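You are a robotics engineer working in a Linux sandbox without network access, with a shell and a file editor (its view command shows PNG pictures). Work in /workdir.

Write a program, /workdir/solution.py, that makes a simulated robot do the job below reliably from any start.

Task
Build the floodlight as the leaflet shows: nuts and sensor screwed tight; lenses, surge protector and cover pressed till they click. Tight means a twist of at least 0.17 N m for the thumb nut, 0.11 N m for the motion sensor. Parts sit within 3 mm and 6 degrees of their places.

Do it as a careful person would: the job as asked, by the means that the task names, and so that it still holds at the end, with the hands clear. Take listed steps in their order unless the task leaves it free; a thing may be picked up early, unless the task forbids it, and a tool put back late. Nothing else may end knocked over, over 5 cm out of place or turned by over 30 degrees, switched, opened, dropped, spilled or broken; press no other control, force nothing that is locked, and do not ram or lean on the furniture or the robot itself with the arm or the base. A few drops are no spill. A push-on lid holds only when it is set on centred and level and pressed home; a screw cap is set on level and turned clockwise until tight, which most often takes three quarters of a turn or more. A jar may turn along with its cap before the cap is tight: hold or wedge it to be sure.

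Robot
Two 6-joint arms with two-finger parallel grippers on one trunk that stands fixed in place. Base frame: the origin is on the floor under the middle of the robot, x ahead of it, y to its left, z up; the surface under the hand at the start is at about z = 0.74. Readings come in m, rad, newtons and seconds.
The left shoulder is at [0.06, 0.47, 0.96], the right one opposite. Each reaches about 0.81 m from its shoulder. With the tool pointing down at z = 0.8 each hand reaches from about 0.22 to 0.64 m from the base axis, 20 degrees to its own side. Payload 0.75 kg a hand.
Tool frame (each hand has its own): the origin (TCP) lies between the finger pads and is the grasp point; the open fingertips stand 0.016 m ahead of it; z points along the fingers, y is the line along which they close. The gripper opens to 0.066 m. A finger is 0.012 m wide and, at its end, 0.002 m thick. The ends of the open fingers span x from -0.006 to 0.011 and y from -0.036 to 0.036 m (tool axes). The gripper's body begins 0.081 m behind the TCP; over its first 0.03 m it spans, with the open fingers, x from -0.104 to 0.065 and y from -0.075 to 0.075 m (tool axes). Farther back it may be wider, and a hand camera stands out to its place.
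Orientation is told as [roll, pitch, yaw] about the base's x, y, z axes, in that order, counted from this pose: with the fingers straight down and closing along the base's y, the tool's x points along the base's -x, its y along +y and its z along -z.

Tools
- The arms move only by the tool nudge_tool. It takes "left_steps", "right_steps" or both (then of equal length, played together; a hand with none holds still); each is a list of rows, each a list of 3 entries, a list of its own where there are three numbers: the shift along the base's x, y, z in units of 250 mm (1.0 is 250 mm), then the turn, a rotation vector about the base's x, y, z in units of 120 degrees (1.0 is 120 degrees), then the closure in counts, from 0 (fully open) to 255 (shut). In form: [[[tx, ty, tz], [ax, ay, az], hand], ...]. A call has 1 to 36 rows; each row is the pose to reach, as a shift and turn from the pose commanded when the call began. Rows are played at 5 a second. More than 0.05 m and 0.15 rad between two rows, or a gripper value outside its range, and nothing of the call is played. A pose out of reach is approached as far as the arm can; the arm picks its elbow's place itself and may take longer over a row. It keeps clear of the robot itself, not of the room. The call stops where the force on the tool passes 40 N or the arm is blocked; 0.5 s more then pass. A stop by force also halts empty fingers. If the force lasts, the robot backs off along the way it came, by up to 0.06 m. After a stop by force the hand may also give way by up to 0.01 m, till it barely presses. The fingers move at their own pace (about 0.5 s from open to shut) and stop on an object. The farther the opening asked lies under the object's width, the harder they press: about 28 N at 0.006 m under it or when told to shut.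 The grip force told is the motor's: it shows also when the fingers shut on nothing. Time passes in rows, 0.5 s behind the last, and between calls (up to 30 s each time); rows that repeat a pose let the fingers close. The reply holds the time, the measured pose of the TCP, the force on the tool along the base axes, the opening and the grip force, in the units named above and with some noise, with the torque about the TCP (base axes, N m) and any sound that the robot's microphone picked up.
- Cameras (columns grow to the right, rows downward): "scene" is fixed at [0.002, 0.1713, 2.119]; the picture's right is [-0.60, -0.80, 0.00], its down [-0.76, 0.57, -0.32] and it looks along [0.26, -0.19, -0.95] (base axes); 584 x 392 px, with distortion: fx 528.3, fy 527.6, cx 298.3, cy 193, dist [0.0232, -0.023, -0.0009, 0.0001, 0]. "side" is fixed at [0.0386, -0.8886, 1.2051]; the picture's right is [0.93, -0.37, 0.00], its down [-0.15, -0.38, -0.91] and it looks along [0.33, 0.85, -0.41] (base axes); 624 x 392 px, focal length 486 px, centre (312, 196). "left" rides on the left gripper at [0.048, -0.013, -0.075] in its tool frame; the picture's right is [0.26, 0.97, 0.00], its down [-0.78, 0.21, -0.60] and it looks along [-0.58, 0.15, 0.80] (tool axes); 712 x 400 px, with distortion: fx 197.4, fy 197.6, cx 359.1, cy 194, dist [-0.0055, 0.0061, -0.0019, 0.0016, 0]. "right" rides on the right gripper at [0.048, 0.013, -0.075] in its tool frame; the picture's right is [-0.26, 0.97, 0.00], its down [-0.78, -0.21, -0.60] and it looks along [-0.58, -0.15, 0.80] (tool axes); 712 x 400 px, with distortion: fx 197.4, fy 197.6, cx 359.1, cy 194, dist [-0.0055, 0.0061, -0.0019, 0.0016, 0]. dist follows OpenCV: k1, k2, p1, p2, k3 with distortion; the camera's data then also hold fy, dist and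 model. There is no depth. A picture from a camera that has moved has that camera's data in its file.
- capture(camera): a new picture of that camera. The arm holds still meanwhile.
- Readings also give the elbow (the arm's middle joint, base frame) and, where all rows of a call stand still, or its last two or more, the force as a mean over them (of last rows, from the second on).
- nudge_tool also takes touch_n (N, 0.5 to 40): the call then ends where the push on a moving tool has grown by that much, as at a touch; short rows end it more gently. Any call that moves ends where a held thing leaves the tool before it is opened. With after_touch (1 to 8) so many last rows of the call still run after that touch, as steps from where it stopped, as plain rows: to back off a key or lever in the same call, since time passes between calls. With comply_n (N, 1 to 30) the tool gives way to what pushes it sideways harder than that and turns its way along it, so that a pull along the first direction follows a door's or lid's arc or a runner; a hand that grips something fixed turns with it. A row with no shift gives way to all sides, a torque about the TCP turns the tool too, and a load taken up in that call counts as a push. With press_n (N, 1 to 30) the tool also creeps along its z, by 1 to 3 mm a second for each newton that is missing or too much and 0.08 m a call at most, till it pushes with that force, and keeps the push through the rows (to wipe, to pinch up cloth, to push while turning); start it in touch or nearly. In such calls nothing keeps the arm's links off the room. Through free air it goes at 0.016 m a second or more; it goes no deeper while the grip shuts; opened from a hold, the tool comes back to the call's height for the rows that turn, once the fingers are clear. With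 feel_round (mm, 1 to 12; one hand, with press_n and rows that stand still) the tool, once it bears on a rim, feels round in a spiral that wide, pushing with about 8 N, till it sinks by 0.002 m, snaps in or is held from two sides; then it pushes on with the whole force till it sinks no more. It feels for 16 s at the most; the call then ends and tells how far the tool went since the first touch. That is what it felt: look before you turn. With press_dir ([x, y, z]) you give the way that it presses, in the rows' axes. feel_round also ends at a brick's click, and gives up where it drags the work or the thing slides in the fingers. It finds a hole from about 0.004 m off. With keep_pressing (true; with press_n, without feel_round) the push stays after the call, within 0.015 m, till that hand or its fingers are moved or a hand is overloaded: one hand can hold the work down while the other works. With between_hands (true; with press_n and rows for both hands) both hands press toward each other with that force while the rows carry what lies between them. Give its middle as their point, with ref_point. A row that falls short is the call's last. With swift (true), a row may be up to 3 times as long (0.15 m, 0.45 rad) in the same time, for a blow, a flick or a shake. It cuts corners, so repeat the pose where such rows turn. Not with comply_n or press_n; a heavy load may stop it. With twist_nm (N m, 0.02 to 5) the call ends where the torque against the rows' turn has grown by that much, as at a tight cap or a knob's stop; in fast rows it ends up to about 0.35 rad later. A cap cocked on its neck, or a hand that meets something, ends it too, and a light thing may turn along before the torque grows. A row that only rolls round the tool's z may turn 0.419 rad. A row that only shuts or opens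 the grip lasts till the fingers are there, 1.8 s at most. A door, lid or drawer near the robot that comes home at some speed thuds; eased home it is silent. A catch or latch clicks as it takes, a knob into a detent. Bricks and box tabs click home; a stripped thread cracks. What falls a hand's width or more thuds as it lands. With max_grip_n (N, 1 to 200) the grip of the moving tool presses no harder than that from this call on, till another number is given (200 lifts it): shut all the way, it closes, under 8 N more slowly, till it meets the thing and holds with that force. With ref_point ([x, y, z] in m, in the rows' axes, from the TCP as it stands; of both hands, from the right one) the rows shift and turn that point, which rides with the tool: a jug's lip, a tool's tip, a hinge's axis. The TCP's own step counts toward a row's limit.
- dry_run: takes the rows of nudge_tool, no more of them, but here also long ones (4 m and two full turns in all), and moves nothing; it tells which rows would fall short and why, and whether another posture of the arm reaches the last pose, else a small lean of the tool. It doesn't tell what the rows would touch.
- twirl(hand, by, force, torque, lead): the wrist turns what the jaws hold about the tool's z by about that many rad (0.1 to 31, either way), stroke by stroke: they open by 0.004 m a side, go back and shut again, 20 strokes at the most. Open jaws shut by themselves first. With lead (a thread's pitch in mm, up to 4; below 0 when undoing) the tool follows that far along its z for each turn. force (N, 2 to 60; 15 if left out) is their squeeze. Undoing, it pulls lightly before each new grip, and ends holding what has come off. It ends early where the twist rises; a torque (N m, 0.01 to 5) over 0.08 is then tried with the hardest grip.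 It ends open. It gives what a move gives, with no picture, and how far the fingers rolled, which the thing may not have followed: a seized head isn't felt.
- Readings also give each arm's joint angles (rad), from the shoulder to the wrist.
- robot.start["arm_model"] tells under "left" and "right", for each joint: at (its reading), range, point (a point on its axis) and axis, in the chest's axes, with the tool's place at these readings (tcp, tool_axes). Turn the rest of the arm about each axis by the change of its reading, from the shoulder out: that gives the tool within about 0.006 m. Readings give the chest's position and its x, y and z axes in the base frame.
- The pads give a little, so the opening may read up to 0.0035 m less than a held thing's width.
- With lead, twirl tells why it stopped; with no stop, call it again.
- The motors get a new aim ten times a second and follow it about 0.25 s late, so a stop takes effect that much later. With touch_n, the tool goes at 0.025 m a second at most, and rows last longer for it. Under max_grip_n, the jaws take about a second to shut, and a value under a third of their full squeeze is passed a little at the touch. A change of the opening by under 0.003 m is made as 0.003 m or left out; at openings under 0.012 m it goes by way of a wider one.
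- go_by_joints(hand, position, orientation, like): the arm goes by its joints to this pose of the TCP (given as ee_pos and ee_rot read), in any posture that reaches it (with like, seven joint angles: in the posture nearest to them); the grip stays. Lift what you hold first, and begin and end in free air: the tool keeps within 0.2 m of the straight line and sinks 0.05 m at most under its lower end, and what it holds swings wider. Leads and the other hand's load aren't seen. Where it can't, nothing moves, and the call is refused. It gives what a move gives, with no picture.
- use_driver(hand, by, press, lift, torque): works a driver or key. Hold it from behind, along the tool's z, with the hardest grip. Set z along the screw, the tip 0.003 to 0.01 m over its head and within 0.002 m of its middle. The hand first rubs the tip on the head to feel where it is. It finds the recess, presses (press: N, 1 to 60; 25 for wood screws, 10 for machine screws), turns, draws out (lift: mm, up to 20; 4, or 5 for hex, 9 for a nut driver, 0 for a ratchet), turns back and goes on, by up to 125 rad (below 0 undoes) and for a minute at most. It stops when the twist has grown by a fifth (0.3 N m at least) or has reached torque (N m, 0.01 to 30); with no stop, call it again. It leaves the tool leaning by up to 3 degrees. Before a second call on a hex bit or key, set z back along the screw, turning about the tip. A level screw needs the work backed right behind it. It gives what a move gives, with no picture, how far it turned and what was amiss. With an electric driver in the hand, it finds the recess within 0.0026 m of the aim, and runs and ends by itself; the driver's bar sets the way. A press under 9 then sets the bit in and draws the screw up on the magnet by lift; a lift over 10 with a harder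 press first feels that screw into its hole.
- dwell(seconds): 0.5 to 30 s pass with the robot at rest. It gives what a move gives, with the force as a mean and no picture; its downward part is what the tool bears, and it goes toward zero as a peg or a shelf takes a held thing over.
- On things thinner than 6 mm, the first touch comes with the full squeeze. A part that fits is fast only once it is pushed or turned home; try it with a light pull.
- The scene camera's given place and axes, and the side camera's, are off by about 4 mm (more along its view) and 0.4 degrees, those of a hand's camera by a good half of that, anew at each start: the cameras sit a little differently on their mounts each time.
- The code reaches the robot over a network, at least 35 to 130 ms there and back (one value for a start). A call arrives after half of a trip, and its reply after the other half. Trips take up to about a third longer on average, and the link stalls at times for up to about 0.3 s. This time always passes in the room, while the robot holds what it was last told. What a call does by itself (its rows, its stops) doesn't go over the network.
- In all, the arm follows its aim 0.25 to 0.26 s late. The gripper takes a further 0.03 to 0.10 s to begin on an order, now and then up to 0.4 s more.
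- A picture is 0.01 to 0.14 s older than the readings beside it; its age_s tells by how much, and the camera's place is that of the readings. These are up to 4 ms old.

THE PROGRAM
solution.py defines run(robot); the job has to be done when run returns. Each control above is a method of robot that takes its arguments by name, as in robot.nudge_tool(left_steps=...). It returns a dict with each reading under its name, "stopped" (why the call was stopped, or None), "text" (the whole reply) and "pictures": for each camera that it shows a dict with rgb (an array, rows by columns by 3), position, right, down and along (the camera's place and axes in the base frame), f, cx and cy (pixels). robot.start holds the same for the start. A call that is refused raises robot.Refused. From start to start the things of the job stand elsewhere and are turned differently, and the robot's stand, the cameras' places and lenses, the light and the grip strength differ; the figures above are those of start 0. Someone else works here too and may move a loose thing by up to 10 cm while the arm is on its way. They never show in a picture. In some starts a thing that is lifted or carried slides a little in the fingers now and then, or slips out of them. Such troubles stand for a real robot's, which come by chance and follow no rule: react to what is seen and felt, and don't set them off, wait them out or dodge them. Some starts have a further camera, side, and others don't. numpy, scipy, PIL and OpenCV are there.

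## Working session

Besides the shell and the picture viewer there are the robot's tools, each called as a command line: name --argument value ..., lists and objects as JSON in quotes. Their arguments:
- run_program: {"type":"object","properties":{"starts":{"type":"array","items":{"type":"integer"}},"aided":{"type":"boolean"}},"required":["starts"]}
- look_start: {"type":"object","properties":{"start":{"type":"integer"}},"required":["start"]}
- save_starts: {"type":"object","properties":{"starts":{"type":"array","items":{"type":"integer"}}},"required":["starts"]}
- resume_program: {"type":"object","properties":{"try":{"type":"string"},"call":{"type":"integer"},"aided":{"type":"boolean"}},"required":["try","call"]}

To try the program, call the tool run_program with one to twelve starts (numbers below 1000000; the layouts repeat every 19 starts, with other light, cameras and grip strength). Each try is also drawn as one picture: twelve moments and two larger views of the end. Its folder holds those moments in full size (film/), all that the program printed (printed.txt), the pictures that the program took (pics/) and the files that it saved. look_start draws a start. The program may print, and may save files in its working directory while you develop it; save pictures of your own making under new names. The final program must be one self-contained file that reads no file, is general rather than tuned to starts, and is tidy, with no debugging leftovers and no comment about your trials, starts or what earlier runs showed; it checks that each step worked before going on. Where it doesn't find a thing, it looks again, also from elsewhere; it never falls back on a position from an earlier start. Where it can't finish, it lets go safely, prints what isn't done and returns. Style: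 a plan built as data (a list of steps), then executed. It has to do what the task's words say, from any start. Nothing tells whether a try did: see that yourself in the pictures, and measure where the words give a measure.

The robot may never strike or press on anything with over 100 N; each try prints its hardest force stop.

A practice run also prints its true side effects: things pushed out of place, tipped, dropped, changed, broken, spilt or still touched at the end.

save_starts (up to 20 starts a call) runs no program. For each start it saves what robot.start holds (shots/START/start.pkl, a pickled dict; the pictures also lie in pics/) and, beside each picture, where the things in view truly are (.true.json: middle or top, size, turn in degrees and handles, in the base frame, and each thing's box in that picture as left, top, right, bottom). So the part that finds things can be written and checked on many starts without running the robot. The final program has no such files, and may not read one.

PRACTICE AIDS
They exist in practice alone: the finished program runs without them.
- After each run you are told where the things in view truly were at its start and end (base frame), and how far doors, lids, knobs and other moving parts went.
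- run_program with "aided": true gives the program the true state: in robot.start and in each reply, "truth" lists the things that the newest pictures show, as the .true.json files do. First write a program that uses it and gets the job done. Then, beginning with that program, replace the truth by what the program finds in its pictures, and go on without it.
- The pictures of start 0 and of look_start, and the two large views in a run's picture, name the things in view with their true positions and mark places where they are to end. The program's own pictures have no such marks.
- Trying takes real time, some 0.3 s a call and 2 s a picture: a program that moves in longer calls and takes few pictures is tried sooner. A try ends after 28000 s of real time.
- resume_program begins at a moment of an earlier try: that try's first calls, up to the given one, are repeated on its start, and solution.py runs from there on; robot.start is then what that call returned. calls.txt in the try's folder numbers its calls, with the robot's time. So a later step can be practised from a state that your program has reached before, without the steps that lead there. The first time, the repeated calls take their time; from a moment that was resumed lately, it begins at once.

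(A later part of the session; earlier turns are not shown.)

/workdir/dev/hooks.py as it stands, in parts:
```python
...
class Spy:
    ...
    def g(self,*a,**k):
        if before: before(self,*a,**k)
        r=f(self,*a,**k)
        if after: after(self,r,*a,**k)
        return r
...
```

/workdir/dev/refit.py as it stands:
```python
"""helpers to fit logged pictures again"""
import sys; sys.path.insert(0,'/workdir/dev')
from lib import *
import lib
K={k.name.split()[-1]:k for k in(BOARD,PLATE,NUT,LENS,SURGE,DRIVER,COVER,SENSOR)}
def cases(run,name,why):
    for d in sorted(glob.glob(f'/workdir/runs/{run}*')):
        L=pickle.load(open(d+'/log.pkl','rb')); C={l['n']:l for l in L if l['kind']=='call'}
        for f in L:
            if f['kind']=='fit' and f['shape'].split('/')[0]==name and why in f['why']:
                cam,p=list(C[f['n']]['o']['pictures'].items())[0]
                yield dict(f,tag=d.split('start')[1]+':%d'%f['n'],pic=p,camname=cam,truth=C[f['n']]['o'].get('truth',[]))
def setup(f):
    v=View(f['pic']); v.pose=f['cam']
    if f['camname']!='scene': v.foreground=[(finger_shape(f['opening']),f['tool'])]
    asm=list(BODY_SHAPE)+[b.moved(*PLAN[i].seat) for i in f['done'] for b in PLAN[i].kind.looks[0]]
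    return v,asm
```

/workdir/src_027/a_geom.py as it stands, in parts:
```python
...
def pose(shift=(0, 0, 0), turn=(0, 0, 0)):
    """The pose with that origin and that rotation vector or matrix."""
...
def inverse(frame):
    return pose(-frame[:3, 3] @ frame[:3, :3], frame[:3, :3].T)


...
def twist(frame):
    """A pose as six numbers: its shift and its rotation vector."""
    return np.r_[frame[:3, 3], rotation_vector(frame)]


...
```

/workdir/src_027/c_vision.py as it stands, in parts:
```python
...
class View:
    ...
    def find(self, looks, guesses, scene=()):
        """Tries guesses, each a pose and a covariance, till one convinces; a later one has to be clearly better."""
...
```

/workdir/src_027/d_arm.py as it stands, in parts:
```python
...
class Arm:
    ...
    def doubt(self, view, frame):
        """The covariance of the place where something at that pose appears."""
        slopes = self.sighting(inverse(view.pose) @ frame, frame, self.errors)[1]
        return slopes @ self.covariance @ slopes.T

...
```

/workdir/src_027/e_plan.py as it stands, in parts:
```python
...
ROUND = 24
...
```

View /workdir/v/a.png

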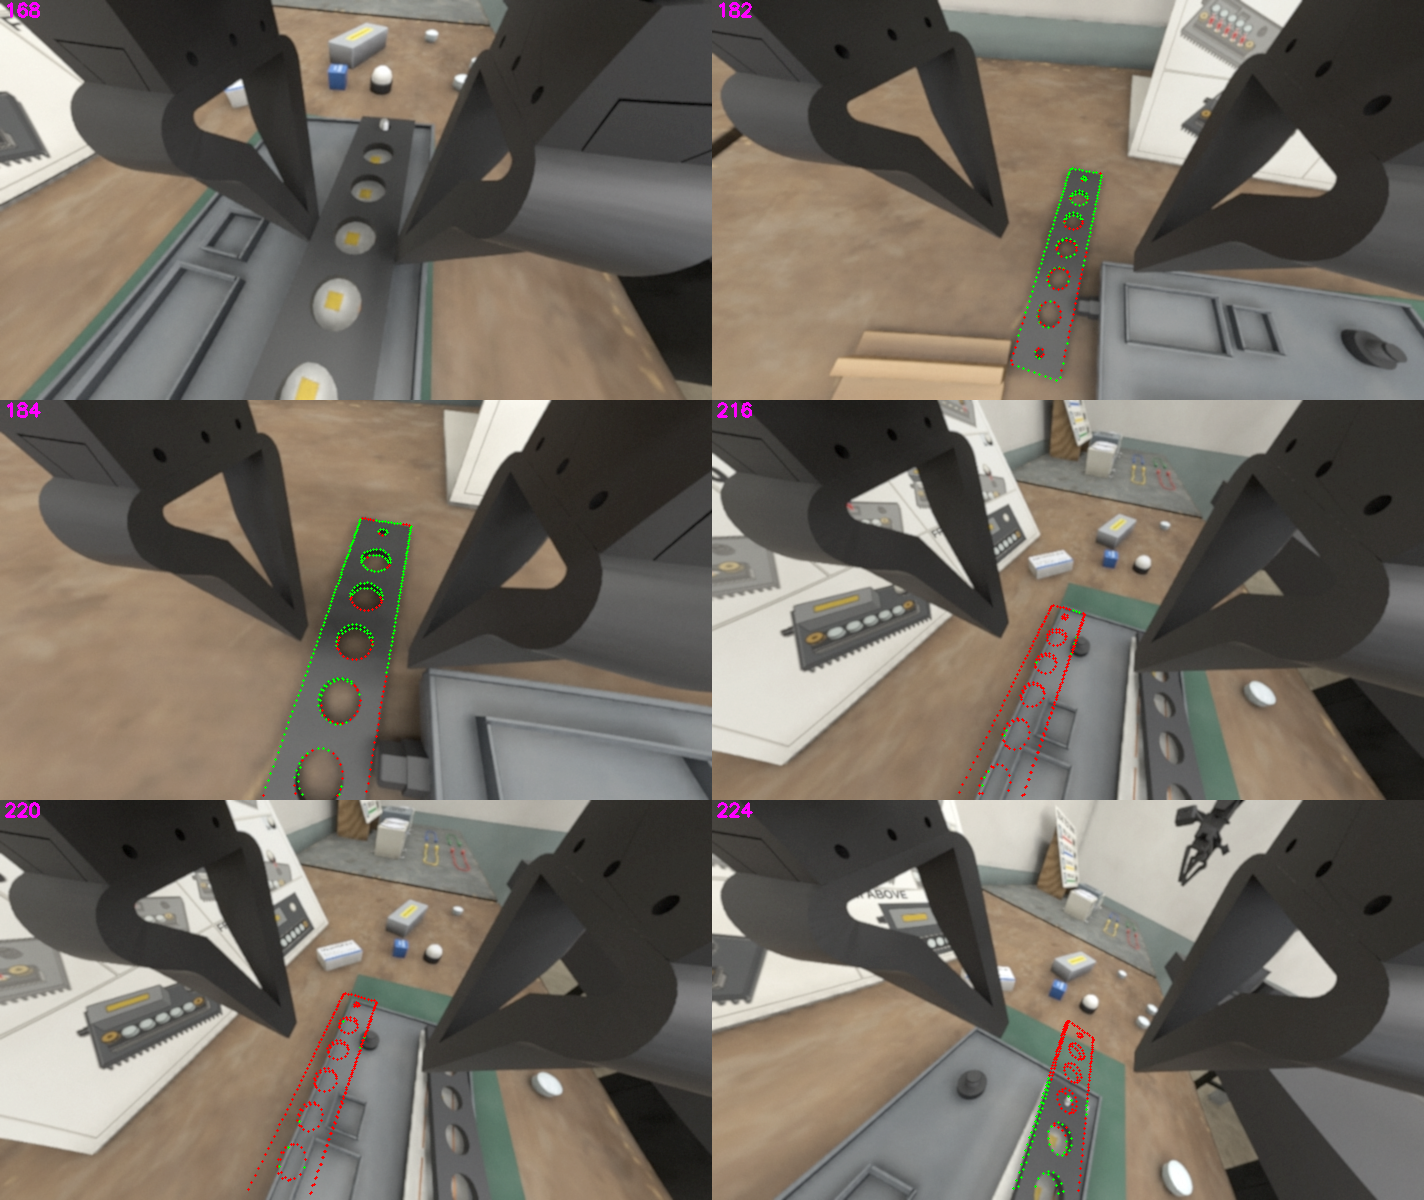

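```bash
cd /workdir && ./lg 027_start0 10 11 " st  ?\[| mv |SURVEY|fit body| st 0" | sed -e 's/ e \[[^]]*\] F \[[^]]*\]//' | cut -c1-130 | awk '$1>=0' | tail -n +14 | head -64; echo; ./lg 027_start17 10 11 " st  ?\[| mv |SURVEY|fit body| st 0" | sed -e 's/ e \[[^]]*\] F \[[^]]*\]//' | cut -c1-130 | grep -B10 -A5 TROUBLE
```

```text
 494 766.8 PICK lamp driver [275. 34. 740.] left lean 0.00 yaw 270.00 cost 0.85
 497 775.7 fit driver/0 0.93 [-0.7 -1.3 -0.5 0.1 0. 0. ]
 497 775.7 found [276.2 35.8 739.5] slant 0 true [0.3 0.3 0.5 0. 90. ]
 499 777.7 fit driver/0 0.93 [0.3 0.5 -0.7 0.2 0. -0.1]
 499 777.7 found [275.9 35.4 738.8] slant 0 true [0.6 0.8 1.2 0. 90. ]
 506 785.2 open (0,) 35.00 28.40
 508 789.4 fit driver/0 0.97 [0. 0. 0.3 0.5 0.1 -0.1]
 508 789.4 held [-0.4 -0. 25.3] part [35.4 70.6 48.7 -0.5 0.1 -179.7] true [0.6 0. 0.3 0. 91. ]
 510 791.9 fit driver/0 0.94 [0. -0.1 0.1 0.1 -0. 0. ]
 510 791.9 held [-0.3 -0.1 25.2] part [36.5 68.9 39.1 -0.6 0.3 -179.9] true [0.6 -0.3 -0.1 1. 90. ]
 517 800.1 st 1 [0.1 0.3 -3.8 -0.3] z 25.4 true [0. -0.7 -0.4 1. 90. ]
 518 801.1 st 1 [0.4 -0.2 1.6 -0.4] z 22.8 true [0.7 -0.2 0.2 1. 90. ]
 518 801.1 LEFT 0.48
 520 803.6 open (43.0,) 43.10 0.00
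 522 805.7 fit driver/1 0.95 [-0.7 0.1 -0.4 -3.2 0.7 -0.6]
 522 805.7 TROUBLE the lamp driver doesn't sit right
 524 810.0 open (51.1,) 51.00 0.10
 527 816.1 PICK lamp driver [458. 66. 763.] left lean 0.00 yaw -89.83 cost 2.19
 529 820.6 fit driver/0 1.00 [0.5 0.2 -1.3 0.1 0. -0.2]
 529 820.6 found [457.1 65.4 761.7] slant 0 true [1.4 -0.3 1.3 0. 90. ]
 531 822.7 fit driver/0 0.99 [-0.1 0.3 0.2 0.4 0. -0.1]
 531 822.7 found [457.2 65.1 761.9] slant 0 true [1.2 0. 1.1 0. 90. ]
 536 829.3 open (0,) 35.00 28.00
 538 831.4 fit driver/0 0.94 [0.1 -0.7 1.7 0.9 0. 0.1]
 538 831.4 held [-0. -0.1 25.1] part [37.6 68.9 50.3 -0. -1.1 -179.9] true [0.6 0.7 0.7 1. 90. ]
 540 834.9 fit driver/0 0.96 [0. -0.1 0.1 -0.2 -0. 0. ]
 540 834.9 held [0.1 -0.1 24.9] part [36.7 68.5 38.1 -0.2 0.5 -179.8] true [0.6 0.2 -0.1 1. 91. ]
 545 841.5 st 1 [0.2 0.4 -4.5 -0.1] z 24.7 true [0.2 -0.6 0.3 1. 90. ]
 546 842.3 st 1 [0.1 0.5 1.8 -0.2] z 23.1 true [0.3 -0.7 -0.1 1. 90. ]
 546 842.3 LEFT 0.51
 548 844.8 open (43.0,) 43.10 0.00
 550 846.8 fit driver/1 0.96 [-0.7 0.1 -0.4 -3.1 0.7 -0.4]
 550 846.8 TROUBLE the lamp driver doesn't sit right
 552 851.4 open (51.1,) 51.00 0.00
 555 857.5 PICK lamp driver [457. 66. 763.] left lean 0.00 yaw -89.74 cost 2.19
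 557 862.0 fit driver/0 1.00 [0.5 0. -0.9 0.1 0. -0.1]
 557 862.0 found [456.7 65.6 762.1] slant 0 true [0.8 -0.4 0.9 0. 90. ]
 559 864.2 fit driver/0 0.98 [-0.2 0.3 -0.1 0.5 0. -0.1]
 559 864.2 found [456.8 65.3 762. ] slant 0 true [0.6 -0.1 1. 0. 90. ]
 562 868.2 open (0,) 35.00 28.10
 564 870.4 fit driver/0 0.97 [0.1 -0.5 0.3 0.8 -0. 0.2]
 564 870.4 held [-0.5 -0.1 24.9] part [38.3 67.6 49.3 0.1 0.9 179.4] true [0.5 0.2 0.7 0. 90. ]
 566 874.4 fit driver/0 0.96 [0. -0.1 0. -0.1 -0.1 -0. ]
 566 874.4 held [-0.4 -0.1 24.9] part [36.8 68.9 37.8 0.3 -0.3 179.9] true [1.2 0.3 0.2 1. 91. ]
 571 879.7 st 1 [0.5 0.6 -2.2 0.1] z 26.8 true [0.7 -0.5 0.2 1. 91. ]
 572 880.6 st 1 [1. -0.1 1.8 -0. ] z 22.8 true [0.1 0.2 0.2 1. 91. ]
 572 880.6 LEFT 1.04
 574 883.0 open (43.0,) 43.10 0.00
 576 884.9 fit driver/1 0.96 [-0.6 0. -0.4 -3.1 1.2 -0.1]
 576 884.9 TROUBLE the lamp driver doesn't sit right
 578 889.7 open (51.1,) 51.00 0.10
 581 895.8 PICK lamp driver [456. 67. 763.] left lean 0.00 yaw -89.27 cost 2.19
 583 900.1 fit driver/0 1.00 [0.4 0.3 -1.2 0.1 0. 0.2]
 583 900.1 found [455.3 66.3 761.8] slant 0 true [1.2 -0.1 1.2 0. 91. ]
 585 902.2 fit driver/0 0.97 [-0.4 0.2 0.1 0.5 0. -0. ]
 585 902.2 found [455.6 66.1 761.9] slant 0 true [0.8 0. 1.1 0. 91. ]
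 594 911.6 open (0,) 41.70 28.10
 594 911.6 TROUBLE the lamp driver isn't in the fingers
 596 913.9 open (49.7,) 49.60 0.00
 599 920.1 PICK lamp driver [451. 66. 766.] left lean -16.00 yaw -90.00 cost 6.67
 601 927.7 fit driver/0 0.85 [0.8 -1. -2.3 0. 0. 0.9]
 601 927.7 found [450.1 67. 763.9] slant 11 true [5.3 -0.9 -0.9 0. 91. ]
 603 930.0 fit driver/0 0.78 [-0.8 0.4 -0.8 0.1 0.1 0. ]
 603 930.0 found [450.7 66.7 763. ] slant 11 true [4.7 -0.5 0. 0. 91. ]

 520 815.3 held [-1.5 -0.4 25.6] part [38.5 68. 53. 0.1 -1.2 -179.5] true [0.9 0.6 1. 0. 91. ]
 522 817.5 fit driver/0 0.99 [-0.1 0. -0.2 -0. 0.1 -0.1]
 522 817.5 held [-1.5 -0.3 25.7] part [39.2 68.1 40.1 -0.4 -0.1 -179.8] true [-0. 0.3 0.9 1. 90. ]
 530 826.3 st 1 [-0.9 0.6 -1.7 0.3] z 27.3 true [1.1 0.8 -0.3 2. 90. ]
 531 827.2 st 1 [-1. 0.6 6.3 0.2] z 27.3 true [1.3 0.8 -0.3 2. 90. ]
 532 828.0 st 1 [-0.9 0.5 6.2 0.2] z 27.3 true [1.1 0.8 -0.3 2. 90. ]
 533 828.9 st 4 [-0.8 -0.8 2.1 -0.1] z 23.2 true [1. 1.2 -0.2 2. 90. ]
 533 828.9 LEFT 1.25
 535 831.4 open (43.2,) 43.20 0.10
 537 833.2 fit driver/1 0.94 [-0.8 0.1 0.1 -3.4 1.2 -0.6]
 537 833.2 TROUBLE the lamp driver doesn't sit right
 539 836.5 open (51.2,) 51.20 0.10
 542 842.9 PICK lamp driver [462. 48. 763.] left lean 0.00 yaw -89.92 cost 2.90
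 544 847.3 fit driver/0 1.00 [0.4 0.3 -0.6 0.1 -0. -0.2]
 544 847.3 found [461.4 47.9 762.4] slant 0 true [0.9 0.1 0.6 0. 90. ]
 546 849.1 fit driver/0 0.94 [-0.2 0.2 -0.3 0.4 0. -0.1]
```

```bash
cd /workdir && ./lg 027_start0 10 11 "XXX" | awk '$1>=584 && $1<=594' | cut -c1-150; cd dev; cat > r6.py <<'EOF'
from refit import *
for name in('board','plate','nut','driver','sensor'):
    kind=K[name]; R=[]
    for f in list(cases('024',name,'inspect'))+list(cases('027',name,'inspect')):
        v,asm=setup(f); sc=[(asm,f['body'])]; t=3 if kind.turns<ROUND else .3
        a=v.find(kind.looks,[(f['frame'],kind.doubt(.7,.7,.5,.2,.2,.5))],sc); b=v.find(kind.looks,[(f['frame'],kind.doubt(1,1,2,t,t,1))],sc)
        c=[t for t in f['truth'] if t['name'].endswith(kind.name)]; t=min(c,key=lambda t:np.linalg.norm(np.array(t['centre'])*1000-a.pose[:3,3]-(0,0,9)))
        R.append([a.score,b.score,*twist(inverse(f['frame'])@a.pose)[:3],*(twist(inverse(f['frame'])@b.pose)*[1,1,1,57,57,57])[2:5],t['tilt']])
        if t['tilt']>1: print(f['tag'],np.round(R[-1],2))
    R=np.array(R); g=R[R[:,-1]<2]; print(name,len(g),'\n min',g.min(0),'\n med',np.median(g,0),'\n max',g.max(0))
EOF
timeout 570 python3 r6.py
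```

```text
 584 902.2 mv l [455. 67. 805.] miss [-0.3 0.9 -3.8 0.2 0.3 0.2] e [-3 12 3 1 0 2]
 585 902.2 fit driver/0 0.97 [-0.4 0.2 0.1 0.5 0. -0. ]
 585 902.2 found [455.6 66.1 761.9] slant 0 true [0.8 0. 1.1 0. 91. ]
 586 903.8 mv l [456. 66. 791.] miss [0.8 -0.4 -1.8 -0. -0. 0.1] e [0 11 -2 0 -1 1]
 587 904.6 st [-1. 1.6 -5.3 0.1] e [0 13 0 0 1 3] F [-10 9 2]
 588 905.9 st [-1.4 1.8 -6.4 0.1] e [0 46 -1 -1 2 4] F [8 -8 -7]
 589 906.8 st [-1.4 1.7 -6.2 -0.3] e [-1 45 -2 -1 3 -1] F [3 -2 -4]
 590 907.6 st [-1.3 1.7 -5.7 0.1] e [-1 44 -2 -2 4 2] F [7 -6 -6]
 591 908.5 st [-1.3 1.6 -5.4 0.1] e [-1 44 -2 -3 6 4] F [6 -5 -4]
 592 909.3 st [-1.2 1.5 -5.2 0.1] e [-1 43 -3 -3 7 6] F [3 -3 -4]
 593 910.1 st [-1.1 1.2 -5.1 -0.3] e [0 42 -1 -4 5 1] F [2 -2 -4]
 594 911.6 open (0,) 41.70 28.10
 594 911.6 TROUBLE the lamp driver isn't in the fingers
board 23 
 min [ 0.99  0.99 -1.03 -0.91 -0.27 -0.36 -0.46 -0.38  0.  ] 
 med [ 1.    1.   -0.34 -0.08  0.09  0.07 -0.17 -0.07  0.  ] 
 max [1.   1.   0.67 0.76 0.6  0.69 0.3  0.29 0.  ]
plate 25 
 min [ 0.84  0.78 -1.24 -1.12 -0.81 -0.83 -0.22 -0.58  0.  ] 
 med [ 0.92  0.91  0.13 -0.64  0.08  0.08  0.07  0.35  0.  ] 
 max [0.96 0.96 0.96 0.55 0.61 0.79 0.32 4.32 0.  ]
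nut 41 
 min [ 0.77  0.77 -0.86 -0.82 -0.34 -1.48 -0.04 -0.04  0.  ] 
 med [ 0.81  0.81 -0.04 -0.11  0.02  0.09 -0.   -0.01  0.  ] 
 max [0.88 0.88 0.48 0.43 0.18 1.36 0.01 0.02 0.  ]
8:544 [ 0.75  0.98 -0.14  1.42  0.07  1.63  3.73  0.55  6.  ]
driver 21 
 min [ 0.87  0.94 -0.7  -0.62 -1.21 -1.88 -3.43 -1.29  0.  ] 
 med [ 0.96  0.98 -0.11 -0.11 -0.69 -1.25 -0.97  0.72  0.  ] 
 max [ 1.    1.    0.57  0.78 -0.29  0.12  0.96  2.37  0.  ]
sensor 18 
 min [ 0.81  0.81 -0.83 -1.12 -0.45 -2.13 -0.07 -0.06  0.  ] 
 med [ 0.9   0.9  -0.49 -0.42 -0.26 -1.15  0.03 -0.04  0.  ] 
 max [0.96 0.96 0.49 0.4  0.21 0.41 0.08 0.01 0.  ]
```

```bash
cd /workdir && wc -l src/*.py && cat src/g_job.py
```

```text
  108 src/a_geom.py
  175 src/b_shapes.py
  143 src/c_vision.py
  271 src/d_arm.py
   84 src/e_plan.py
  127 src/f_chart.py
  573 src/g_job.py
 1481 total
# ------------------------------------------------------------------------------------------- table

class Table:
    """What is known of the things on the table."""

    def __init__(self):
        self.body = self.mat = self.leaflet = self.rack = None
        self.loose = []         # the parts that wait
        self.mistakes = []      # the parts that weren't where they seemed to be
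        self.done = []          # the steps that have worked
        self.assembly = list(BODY_SHAPE)

    def missing(self):
        """The kinds of the parts that are neither built in nor found."""
        kinds = [step.kind for step in PLAN if step not in self.done]
        for thing in self.loose:
            kinds.remove(thing.kind)
        return kinds

    def built(self):
        return [Thing(step.kind, self.body.pose @ level(*step.seat)) for step in self.done]

    def obstacles(self, thing):
        return [other for other in (self.body, self.rack, *self.built(), *self.loose) if other not in (thing, None)]

    def scene(self):
        rack = [(RACK_SHAPE, self.rack.pose)] if self.rack else []
        return [(MAT_SHAPE, self.mat.pose), (self.assembly, self.body.pose), *rack]

    def find_fixtures(self, chart):
        """Finds the leaflet and the body at first, and the body again if it has been moved."""
        foot = None if self.leaflet else chart.leaflet()
        if foot is not None:
            self.leaflet = Thing(LEAFLET, foot)
        doubt = spread(4, 4, 0.1, 0.01, 0.01, 3)
        if self.body and chart.view.fit(self.assembly, self.body.pose, doubt / 9).score > 0.4:
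            return
        chart.blank([(LEAFLET_SHAPE, self.leaflet.pose)] if self.leaflet else [])
        kind = replace(BODY, looks=[self.assembly]) if self.body else MAT
        if self.body:
            chart.blank_mat()
        fit = chart.view.fit(kind.looks[0], chart.match(kind)[1], doubt)
        if fit.score > 0.4:
            self.body = Thing(BODY, level(*fit.pose[:2, 3], TABLE, heading(fit.pose)))
            self.mat = self.mat or Thing(MAT, self.body.pose)

    def find_parts(self, chart, least_score, most_mismatch, earlier=None):
        """Adds the missing parts that show on the open table, or wherever an earlier chart differs."""
        if not (self.body and self.missing()):
            return
        if earlier:
            chart.blank_unchanged(earlier)
        else:
            chart.blank([(self.assembly, self.body.pose)])
            chart.blank_mat()
        chart.blank([(thing.kind.looks[0], thing.pose) for thing in (self.leaflet, *self.loose) if thing])
        things = chart.parts(self.missing(), self.mistakes, least_score, most_mismatch, None if earlier else self.rack)
        racked = [thing.pose for thing in things if thing.kind.rest]
        if racked and not self.rack:
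            self.rack = Thing(RACK, level(*np.mean(racked, 0)[:2, 3], TABLE, heading(racked[0])))
        self.loose += [Thing(thing.kind, self.resting(thing, chart.view.pose[:3, 3])) for thing in things]

    def resting(self, thing, eye):
        """The pose, along the line of sight, in which a part rests on what lies under it."""
        frame, sight = thing.pose, eye - thing.pose[:3, 3]
        share, slope = (0.4, 0) if thing.kind.traits else (0.9, 0.35)
        offsets = share * thing.kind.underside(4) @ frame[:3, :3].T
        scene = self.scene() + [(other.kind.looks[0], other.pose) for other in self.loose]
        for _ in range(2):
            x, y, _ = thing.pose[:3, 3] + sight * (frame[2, 3] - thing.pose[2, 3]) / sight[2]
            heights = np.maximum(1e5 - cast(scene, (x, y, 1e5), unit(offsets - 1e5 * UP))[0], TABLE)
            z, along_x, along_y = linprog([1, 0, 0], -np.c_[np.ones(len(offsets)), offsets[:, :2]], -heights,
                                          bounds=[(TABLE, None), (-slope, slope), (-slope, slope)]).x
            frame = pose((x, y, z), (along_y, -along_x, 0)) @ level(0, 0, 0, heading(thing.pose))
        return frame

    def leaflet_distance(self, points):
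        """How far these points keep off the leaflet, which leans back."""
        x, y, z = np.moveaxis(carry(inverse(self.leaflet.pose if self.leaflet else level(2000, 0, 0)), points), -1, 0)
        return np.maximum(0.45 * z - 0.89 * x, np.abs(y) - LEAFLET.size[1] / 2)

    def free_spots(self, thing, arms):
        """Clear places for a part that these arms are likely to reach, the best first."""
        kind = thing.kind
        yaws = (0,) if kind.turns == ROUND else np.arange(4) * np.pi / 2 / kind.turns
        spots = [level(x, y, TABLE, yaw) for x in range(240, 560, 12) for y in range(-420, 421, 12) for yaw in yaws]
        points = np.array([carry(spot, kind.underside(25)) for spot in spots])
        room = np.min([other.distance(points) for other in self.obstacles(thing)]
                      + [4 * self.mat.distance(points), self.leaflet_distance(points), points[..., 0] - 190], (0, 2))
        far = np.max([np.linalg.norm(points.mean(1)[:, :2] - arm.pivots[1, :2], axis=1) for arm in arms], 0)
        costs = np.maximum(far - 560, 0) + 4 * np.maximum(40 - room, 0) + np.maximum(275 - points[..., 0].mean(1), 0)
        chosen = []
        for index in np.argsort(costs + np.abs(far - 430) / 10):
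            if room[index] > 14 and len(chosen) < 10 and not any(near(spots[index], spot, 30, 0.3) for spot in chosen):
                chosen.append(spots[index])
        return chosen


# ------------------------------------------------------------------------------------------ grasps

LEANS = np.array([0, 4, -4, 8, -8, 12, -12, 16, -16, 22, -22, 30, -30]) * DEG
EASY_REACH = 570.0
RELAY_COST = 14
PLATFORM_EDGE, PLATFORM_TOP = 178.0, 845.0


def grasp(kind, lean):
    """The tool's pose in the frame of the part that it holds."""
    contact = level(0, 0, kind.tips + 4 + 5 * abs(lean), np.pi / 2) @ pose(turn=(0, lean, 0))
    return contact @ FINGERS_DOWN @ pose((0, 0, 4 - FINGER_REACH))


def hand_points(opening):
    """Points on the outside of the fingers and on the gripper's body, in the tool's frame."""
    fingers = [(x, side * (opening / 2 + 3 + 0.37 * back), FINGER_REACH - back)
               for back in (0, 8, 16, 30, 50) for x in (-6 - back / 10, 2, 11 + back / 4) for side in (-1, 1)]
    housing = [(65, 18, -85), (57, 18, -81), (24, 75, -81), (-24, 75, -81), (26, 59, -55), (-26, 59, -55),
               (-60, 30, -95), (-104, 30, -100), (-104, 30, -140), (80, 40, -130), (24, 75, -110), (-24, 75, -110)]
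    return np.array(fingers + [(x, side * y, z) for x, y, z in housing for side in (-1, 1)])


def platform_distance(points):
    """How far these points keep off the platform that the arms stand on."""
    return np.maximum(points[..., 0] - PLATFORM_EDGE, points[..., 2] - PLATFORM_TOP).min(-1)


@dataclass
class Approach:
    """A way for a hand to be at a part."""
    cost: float
    arm: Arm
    lean: float
    frame: np.ndarray   # the part's pose, turned to suit the hand


def route(starts, ends):
    """The cost and the two approaches of the best grasp that takes a part from one pose to another."""
    return min(((start.cost + end.cost, start, end) for start, end in zip(starts, ends)), key=lambda way: way[0])


class Planner:
    """Chooses the arm and the grasp."""

    def __init__(self, table, arms):
        self.table, self.arms = table, arms
        self.variety = 0.0      # how much chance may add to a cost, so that a failed way isn't simply repeated
        self.random = np.random.default_rng(0)

    def approaches(self, arm, thing, frame, gap):
        """For each lean, the best way for that arm to be at a part with its fingers that far off it."""
        kind, hand = thing.kind, hand_points(thing.kind.size[0] + 2 * gap)
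        ways = [Approach(np.inf, arm, lean, frame) for lean in LEANS]
        upright = raised(level(*frame[:3, 3]) @ FINGERS_DOWN, 30)
        if not 170 < np.linalg.norm(arm.stretch(upright)) < WRIST_REACH + 105:
            return ways
        upright = arm.within_reach(upright)
        as_read = arm.forward(arm.solve(upright))[0] @ inverse(upright)
        others = [other for other in self.table.obstacles(thing) if other.distance(frame[:3, 3]) > 3]
        frames = [frame @ level(0, 0, 0, 2 * np.pi * n / kind.turns) for n in range(kind.turns)]
        for way in ways:
            tools = np.array(frames) @ grasp(kind, way.lean)
            points = np.array([carry(tool, hand) for tool in tools])
            room = np.min([other.distance(points) for other in others]
                          + [self.table.leaflet_distance(points) / 2 - 4], (0, 2))
            rolls, slants = np.transpose([(arm.roll(tool), slant(tool @ FINGERS_DOWN)) for tool in tools])
            stretch = np.linalg.norm([arm.stretch(tool) for tool in tools], axis=1)
            blind = (tools @ arm.mount)[:, 0, 3] < PLATFORM_EDGE + 8
            costs = (slants / (5 * DEG) + rolls ** 2 + np.maximum(10 - room, 0) ** 2 / 5 + 30 * blind
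                     + 2 * (stretch / WRIST_REACH) ** 6 + np.maximum(stretch - EASY_REACH, 0) / 3
                     + self.variety * self.random.random(len(tools)))
            costs[(stretch > WRIST_REACH + 5) | (np.abs(rolls) > ROLL_RANGE) | (platform_distance(points) < 4)
< truncated lines 214-294 >
... side, arm.closure = np.sign(arm.pivots[1, 1]), 0
            for x, y in ((280, 400), (500, 400), (500, 120), (280, 120)):
                arm.travel(level(x, y * side, TABLE + 190) @ pose(turn=(0, -0.4, 0)) @ FINGERS_DOWN, TABLE + 170)
                yield Chart(arm.look(), (x + 40, y * side), (170, 200))

    def survey(self, kind):
        """Finds the loose parts, less and less strictly; gives one of that kind, a stray one first."""
        table, view, close_ups = self.table, self.overview(), self.close_ups()
        table.loose = []
        table.find_parts(Chart(view), 0.76, 2)
        plain = list(table.loose)
        if self.before:
            table.find_parts(Chart(view), 0.4, 40, Chart(self.before))
        table.find_parts(Chart(view), 0.7, 7)
        self.before = self.before or view
        while not any(thing.kind is kind for thing in table.loose):
            chart = next(close_ups, None)
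            if chart is None:
                raise Trouble(f"no {kind.name} is found")
            if not table.body:
                table.find_fixtures(chart)
            table.find_parts(chart, 0.7, 7)
        return min((thing for thing in table.loose if thing.kind is kind),
                   key=lambda thing: (thing in plain, thing.pose[1, 3]))

    def sight_body(self, view, parts=(), extra=()):
        """Fits the body, which these parts may hide and which may have slid."""
        frame = self.table.body.pose
        doubt = self.arm.doubt(view, frame)
        guesses = [(frame, doubt + spread(way, way, 1, 0.3, 0.3, way / 3)) for way in (1.5, 6, 14)]
        return view.find([[*self.table.assembly, *extra]], guesses, [(MAT_SHAPE, self.table.mat.pose), *parts])

    def sight_seat(self, view, part):
        """Sees where the seat is now, with the step's part at about that pose."""
        fit = self.sight_body(view, [(self.step.kind.looks[0], part)])
        if fit.score < 0.5:
            raise Trouble("the body isn't seen")
        self.seat = fit.pose @ self.approach.frame
        self.table.body.pose = level(*fit.pose[:2, 3], TABLE, heading(fit.pose))

    def sight_part(self, view):
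        """Sees how the part sits in the fingers; it may have slid or swivelled between them."""
        kind, part, lever = self.held.kind, self.part(), np.eye(6)
        lever[1, 3] = kind.tips + 4
        firm = kind.doubt(0.4, 1.5, 1, 2.5 if kind.turns < ROUND else 0.3, 0.4, 0.5)
        slid = lever @ kind.doubt(0.4, 3.5, 3, 6, 0.5, 0.5) @ lever.T
        fit = view.find(kind.looks, [(part, firm), (part, slid)], self.table.scene())
        self.held.pose = inverse(self.arm.tool) @ fit.pose
        if fit.score < 0.45 or (kind.turns == ROUND and not near(fit.pose, part, 5, 4 * DEG)):
            raise Trouble(f"the {kind.name} sits askew in the fingers")

    def sight(self):
        view = self.arm.look()
        self.sight_seat(view, self.part())
        self.sight_part(view)

    def sight_loose(self, thing, guesses):
        """Fits a loose part, which must not be taken for one that is built in."""
        kind, table = thing.kind, self.table
        fit = self.arm.look().find(kind.looks, guesses, table.scene())
        if fit.score < 0.55 or any(near(fit.pose, other.pose, 7, np.inf) for other in table.built() if other.kind is kind):
            table.mistakes.append(thing)
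            raise Trouble(f"the {kind.name} isn't where it was seen")
        if slant(fit.pose) < 2 * DEG:
            fit.pose = level(*fit.pose[:3, 3], heading(fit.pose))
        return fit

    def calibrate(self, arm):
        """Looks at the body in several postures."""
        self.use(arm)
        side, frame, seen = np.sign(arm.pivots[1, 1]), self.table.body.pose, 0
        for x, y, z, yaw, lean in ((-70, 60, 150, -30, 0), (-20, 60, 95, -100, 0), (20, 50, 90, -165, 0),
                                   (-50, 70, 85, -50, -28), (-60, 20, 85, 25, 0)):
            goal = level(x, y * side, z, yaw * side * DEG) @ pose(turn=(0, lean * DEG, 0)) @ FINGERS_DOWN
            arm.move(pose(frame[:3, 3]) @ goal, rest=2)
            view = arm.look()
            fit = self.sight_body(view, extra=MAT_SHAPE)
            if fit.score > 0.55:
                arm.calibrate(view, fit, frame)
                seen += 1
        if seen < 3:
            raise Trouble(f"the {arm.name} hand doesn't see the body")

    # handling

    def part(self):
        return self.arm.tool @ self.held.pose

    def holding(self, frame):
        """The tool's pose that has the part at that pose, and the part's place in the tool's frame."""
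        return frame @ inverse(self.held.pose), self.held.pose[:3, 3]

    def check_grip(self):
        if not -4 < self.arm.opening - self.held.kind.size[0] < 3:
            kind, self.held = self.held.kind, None
            raise Trouble(f"the {kind.name} isn't in the fingers")

    def visit(self, thing, approach):
        """Takes the open hand over a part and fits it from there."""
        arm, kind, frame = approach.arm, thing.kind, approach.frame
        length, turn = kind.size[1], 20 if kind.traits else 6
        self.use(arm)
        arm.closure = 0
        arm.travel(raised(frame @ grasp(kind, approach.lean) @ pose((length / 8, 0, 0)), 50 + length / 4),
                   OVER_BODY + 25)
        askew = kind.doubt(10, 10, 6, 7, 7, turn)
        return self.sight_loose(thing, [(frame, kind.doubt(9, 9, 1 + length / 70, 0.3, 0.3, turn)), (frame, askew),
                                        (level(*frame[:3, 3], heading(frame)), 2 * askew)])

    def pick(self, thing, fit, lean):
        """Takes a part that has been fitted from above; for a thin one the fingertips feel for the table."""
        arm, kind, hold = self.arm, thing.kind, grasp(thing.kind, lean)
        width, _, height = kind.size
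        arm.closure = int(255 * max(0, 1 - (width + 13) / FULL_OPENING))
        arm.move(raised(fit.pose @ hold, height - kind.tips + 9), step=25, rest=1)
        frame = self.sight_loose(thing, [(fit.pose, 2 * fit.covariance + kind.doubt(1.5, 1.5, 0.7, 0.1, 0.1, 1))]).pose
        flat = kind.rest and frame[2, 3] < TABLE + 7
        goal = raised(frame @ hold, 3.5 - kind.tips if flat else 0)
        arm.move(raised(goal, 4), step=7)
        arm.settle(goal, FINGERTIPS, 0.9, 2)
        if flat:
            arm.lower(raised(goal, -7), FINGERTIPS)
        arm.squeeze(FIRM_GRIP)
        self.table.loose = [other for other in self.table.loose if other is not thing]
        x, _, z = carry(inverse(arm.tool), frame[:3, 3])
        self.held = Thing(kind, pose((x, 0, z), inverse(hold)[:3, :3]))
        self.check_grip()

    def bring(self, frame):
        """Carries the part gently, and no higher than the things on its way call for."""
        goal, way = self.holding(frame)[0], []
        for tool in self.arm.way(goal, 21):
            x, y, z = carry(tool, self.held.pose[:3, 3])
            clear = self.table.body.distance((x, y, TABLE)) > self.held.kind.size[1] / 2 + 30
            way.append(raised(tool, (OVER_PARTS if clear else OVER_BODY) - z))
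        self.arm.move(*way, goal, step=23, rest=1)
        self.check_grip()

    def release(self):
        self.held = None
        self.arm.bear(0)
        self.arm.open(self.arm.opening + 8, rest=2)
        self.arm.move(raised(self.arm.tool, 45), step=12, rest=1)

    def put_down(self, frame):
        self.bring(raised(frame, 14))
        self.arm.lower(*self.holding(raised(frame, -5)))
        thing = Thing(self.held.kind, level(*self.part()[:2, 3], frame[2, 3], heading(frame)))
        self.release()
        return thing

    def fetch(self, step):
        """Takes up a part in a grasp that suits its seat, by way of the table if one grasp won't do."""
        thing = self.survey(step.kind)
        for _ in range(6):
            start, end, last = self.planner.leg(thing, step)
            fit = self.visit(thing, start)
            if not near(fit.pose, start.frame, 12, np.inf) or abs(slant(fit.pose) - slant(start.frame)) > 6 * DEG:
                thing.pose = fit.pose
                continue
            self.approach, self.seat = replace(end, frame=inverse(self.table.body.pose) @ end.frame), end.frame
            self.arm.clicked, self.turned = False, 0.0
            self.pick(thing, fit, start.lean)
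            if last:
                return
            thing = self.put_down(end.frame)
        raise Trouble(f"the {step.kind.name} doesn't get to a place from where it can be built in")

    def retake(self, step):
        """Takes hold again of a part that was left on its seat."""
        self.overview()
        thing = Thing(step.kind, self.table.body.pose @ self.approach.frame)
        self.pick(thing, self.visit(thing, replace(self.approach, frame=thing.pose)), self.approach.lean)
        self.placed = bool(self.turned or self.arm.clicked)
        if self.placed:
            self.sight_seat(self.arm.look(), self.part())
            if apart(self.part(), self.seat) > 4:
                self.placed, self.turned, self.arm.clicked = False, 0.0, False

    # fastening

    def insert(self, step):
        """Sets the part into its guide; where it only rests on the rim, it is lifted and aimed anew."""
        arm, depth = self.arm, step.entry - step.seat[2]
        self.bring(raised(self.seat, depth + 24))
        self.sight()
        for x, y in PROBES:
            arm.move(self.holding(raised(self.seat, depth + 12))[0], step=7, rest=1)
            self.sight()
            aim = level(x, y, 0) @ self.seat
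            arm.settle(*self.holding(raised(aim, depth + 6)), 0.6, 3.5)
            arm.steer(*self.holding(raised(aim, depth)), step=9, force=1)
            if arm.lower(*self.holding(aim)) < step.left:
                return
        raise Trouble(f"the {step.kind.name} doesn't go in")

    def lay(self, step):
        self.placed = True
        self.release()

    def press(self, step):
        """Pushes harder and harder till the part clicks."""
        for force in PUSHES:
            if not self.arm.clicked:
                with contextlib.suppress(Trouble):
                    self.arm.bear(force)
        if self.arm.clicked:
            self.lay(step)
        if not self.arm.clicked:
            raise Trouble(f"the {step.kind.name} hasn't clicked home")

    def surround(self, kind, height, aside, upright):
        """Brings the open fingers to rest round a part on its thread, that far over their usual place."""
        arm, hold = self.arm, raised(grasp(kind, 0), height)
        goal = level(*self.seat[:3, 3], heading(arm.tool @ inverse(hold))) @ hold
        for _ in range(3):
            arm.settle(goal, FINGERTIPS, aside, upright)
            arm.bear(0)
            if arm.within(goal, FINGERTIPS, aside + 0.7, upright + 0.5):
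                return
        raise Trouble(f"the fingers don't get round the {kind.name}")

    def regrip(self, kind):
        """Lets go of a part on its thread, winds the wrist back and takes it again."""
        arm = self.arm
        arm.open(kind.size[0] + 16)
        self.surround(kind, 5.5, 2.5, 3.5)
        arm.spin(ROLL_RANGE - arm.roll(arm.tool))
        self.sight_seat(arm.look(), raised(self.seat, 3))
        self.surround(kind, 2, 1.0, 2.7)
        arm.open(0)
        self.check_grip()

    def screw(self, step):
        """Spins the part down in a light grip, then tightens it bit by bit in a firm one."""
        arm, torques, free = self.arm, [0.0], step.turns * 2 * np.pi - 1
        self.placed = True
        arm.bear(0)
        while np.mean(torques[-3:]) < step.torque + 0.09 and sum(t > step.torque for t in torques[-12:]) < 9:
            if self.turned > 2 * free:
                raise Trouble(f"the {step.kind.name} doesn't get tight")
            if arm.roll(arm.tool) < 0.1 - ROLL_RANGE:
                self.regrip(step.kind)
            loose = self.turned < free - 0.2
            arm.squeeze(LIGHT_GRIP if loose else FIRM_GRIP)
            angle = free - self.turned if loose else 0.06 if torques[-1] > 0.07 else 0.2
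            angle = min(angle, arm.roll(arm.tool) + ROLL_RANGE)
            self.turned += angle
            torque = arm.spin(-angle)
            torques.append(0 if loose else torque - 0.06)
        arm.spin(0.03)
        self.release()

    def inspect(self, step):
        """Looks at the part on its seat; gives its shape. A part that has clicked is known to be home."""
        view, kind = self.arm.look(), step.kind
        self.sight_seat(view, self.seat)
        seat = self.seat @ level(0, 0, 0, -heading(self.approach.frame))
        tilt = 3 if kind.turns < ROUND else 0.3
        fit = view.find(kind.looks, [(seat, kind.doubt(1, 1, 2, tilt, tilt, 1))], self.table.scene())
        if not (self.arm.clicked or (fit.score > 0.5 and near(fit.pose, seat, 2.7, 3 * DEG))):
            raise Trouble(f"the {kind.name} doesn't sit right")
        return fit.shape

    # the whole

    def attempt(self, step):
        """Does a step, or what is left of it."""
        take, self.placed = self.retake if self.placed else self.fetch, False
        take(step)
        if not self.placed:
            self.insert(step)
        getattr(self, step.fastening)(step)
        self.table.assembly += [solid.moved(*step.seat) for solid in self.inspect(step)]
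        self.table.done.append(step)

    def let_go(self):
        """Leaves the hand empty and clear."""
        if self.held and not self.placed and self.arm.opening > 5:
            self.put_down(self.planner.refuge(Thing(self.held.kind, self.part()), self.approach))
        elif self.arm and (self.held or self.arm.tool[2, 3] < OVER_BODY + 25):
            self.release()

    def persist(self, action, *arguments):
        """Tries an action till it works; gives whether it has."""
        for failures in range(ATTEMPTS):
            self.planner.variety = min(2 * failures, 8)
            try:
                if failures:
                    self.let_go()
                action(*arguments)
                return True
            except (Trouble, self.robot.Refused) as trouble:
                print(f"Trouble: {trouble}")
        return False

    def prepare(self):
        for arm in self.arms:
            arm.anchor()
            self.park(arm)
        self.survey(PLAN[0].kind)
        for arm in self.arms[::-1]:
            self.calibrate(arm)

    def carry_out(self, step):
        self.step, self.before, self.placed = step, None, False
        return self.persist(self.attempt, step)

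    def finish(self):
        self.let_go()
        self.use(None)


def run(robot):
    job = Job(robot)
    if job.persist(job.prepare):
        for step in PLAN:
            if not job.carry_out(step):
                break
    job.persist(job.finish)
    left = [step.kind.name for step in PLAN if step not in job.table.done]
    print("Not done: " + ", ".join(left) if left else "The floodlight is built.")
```

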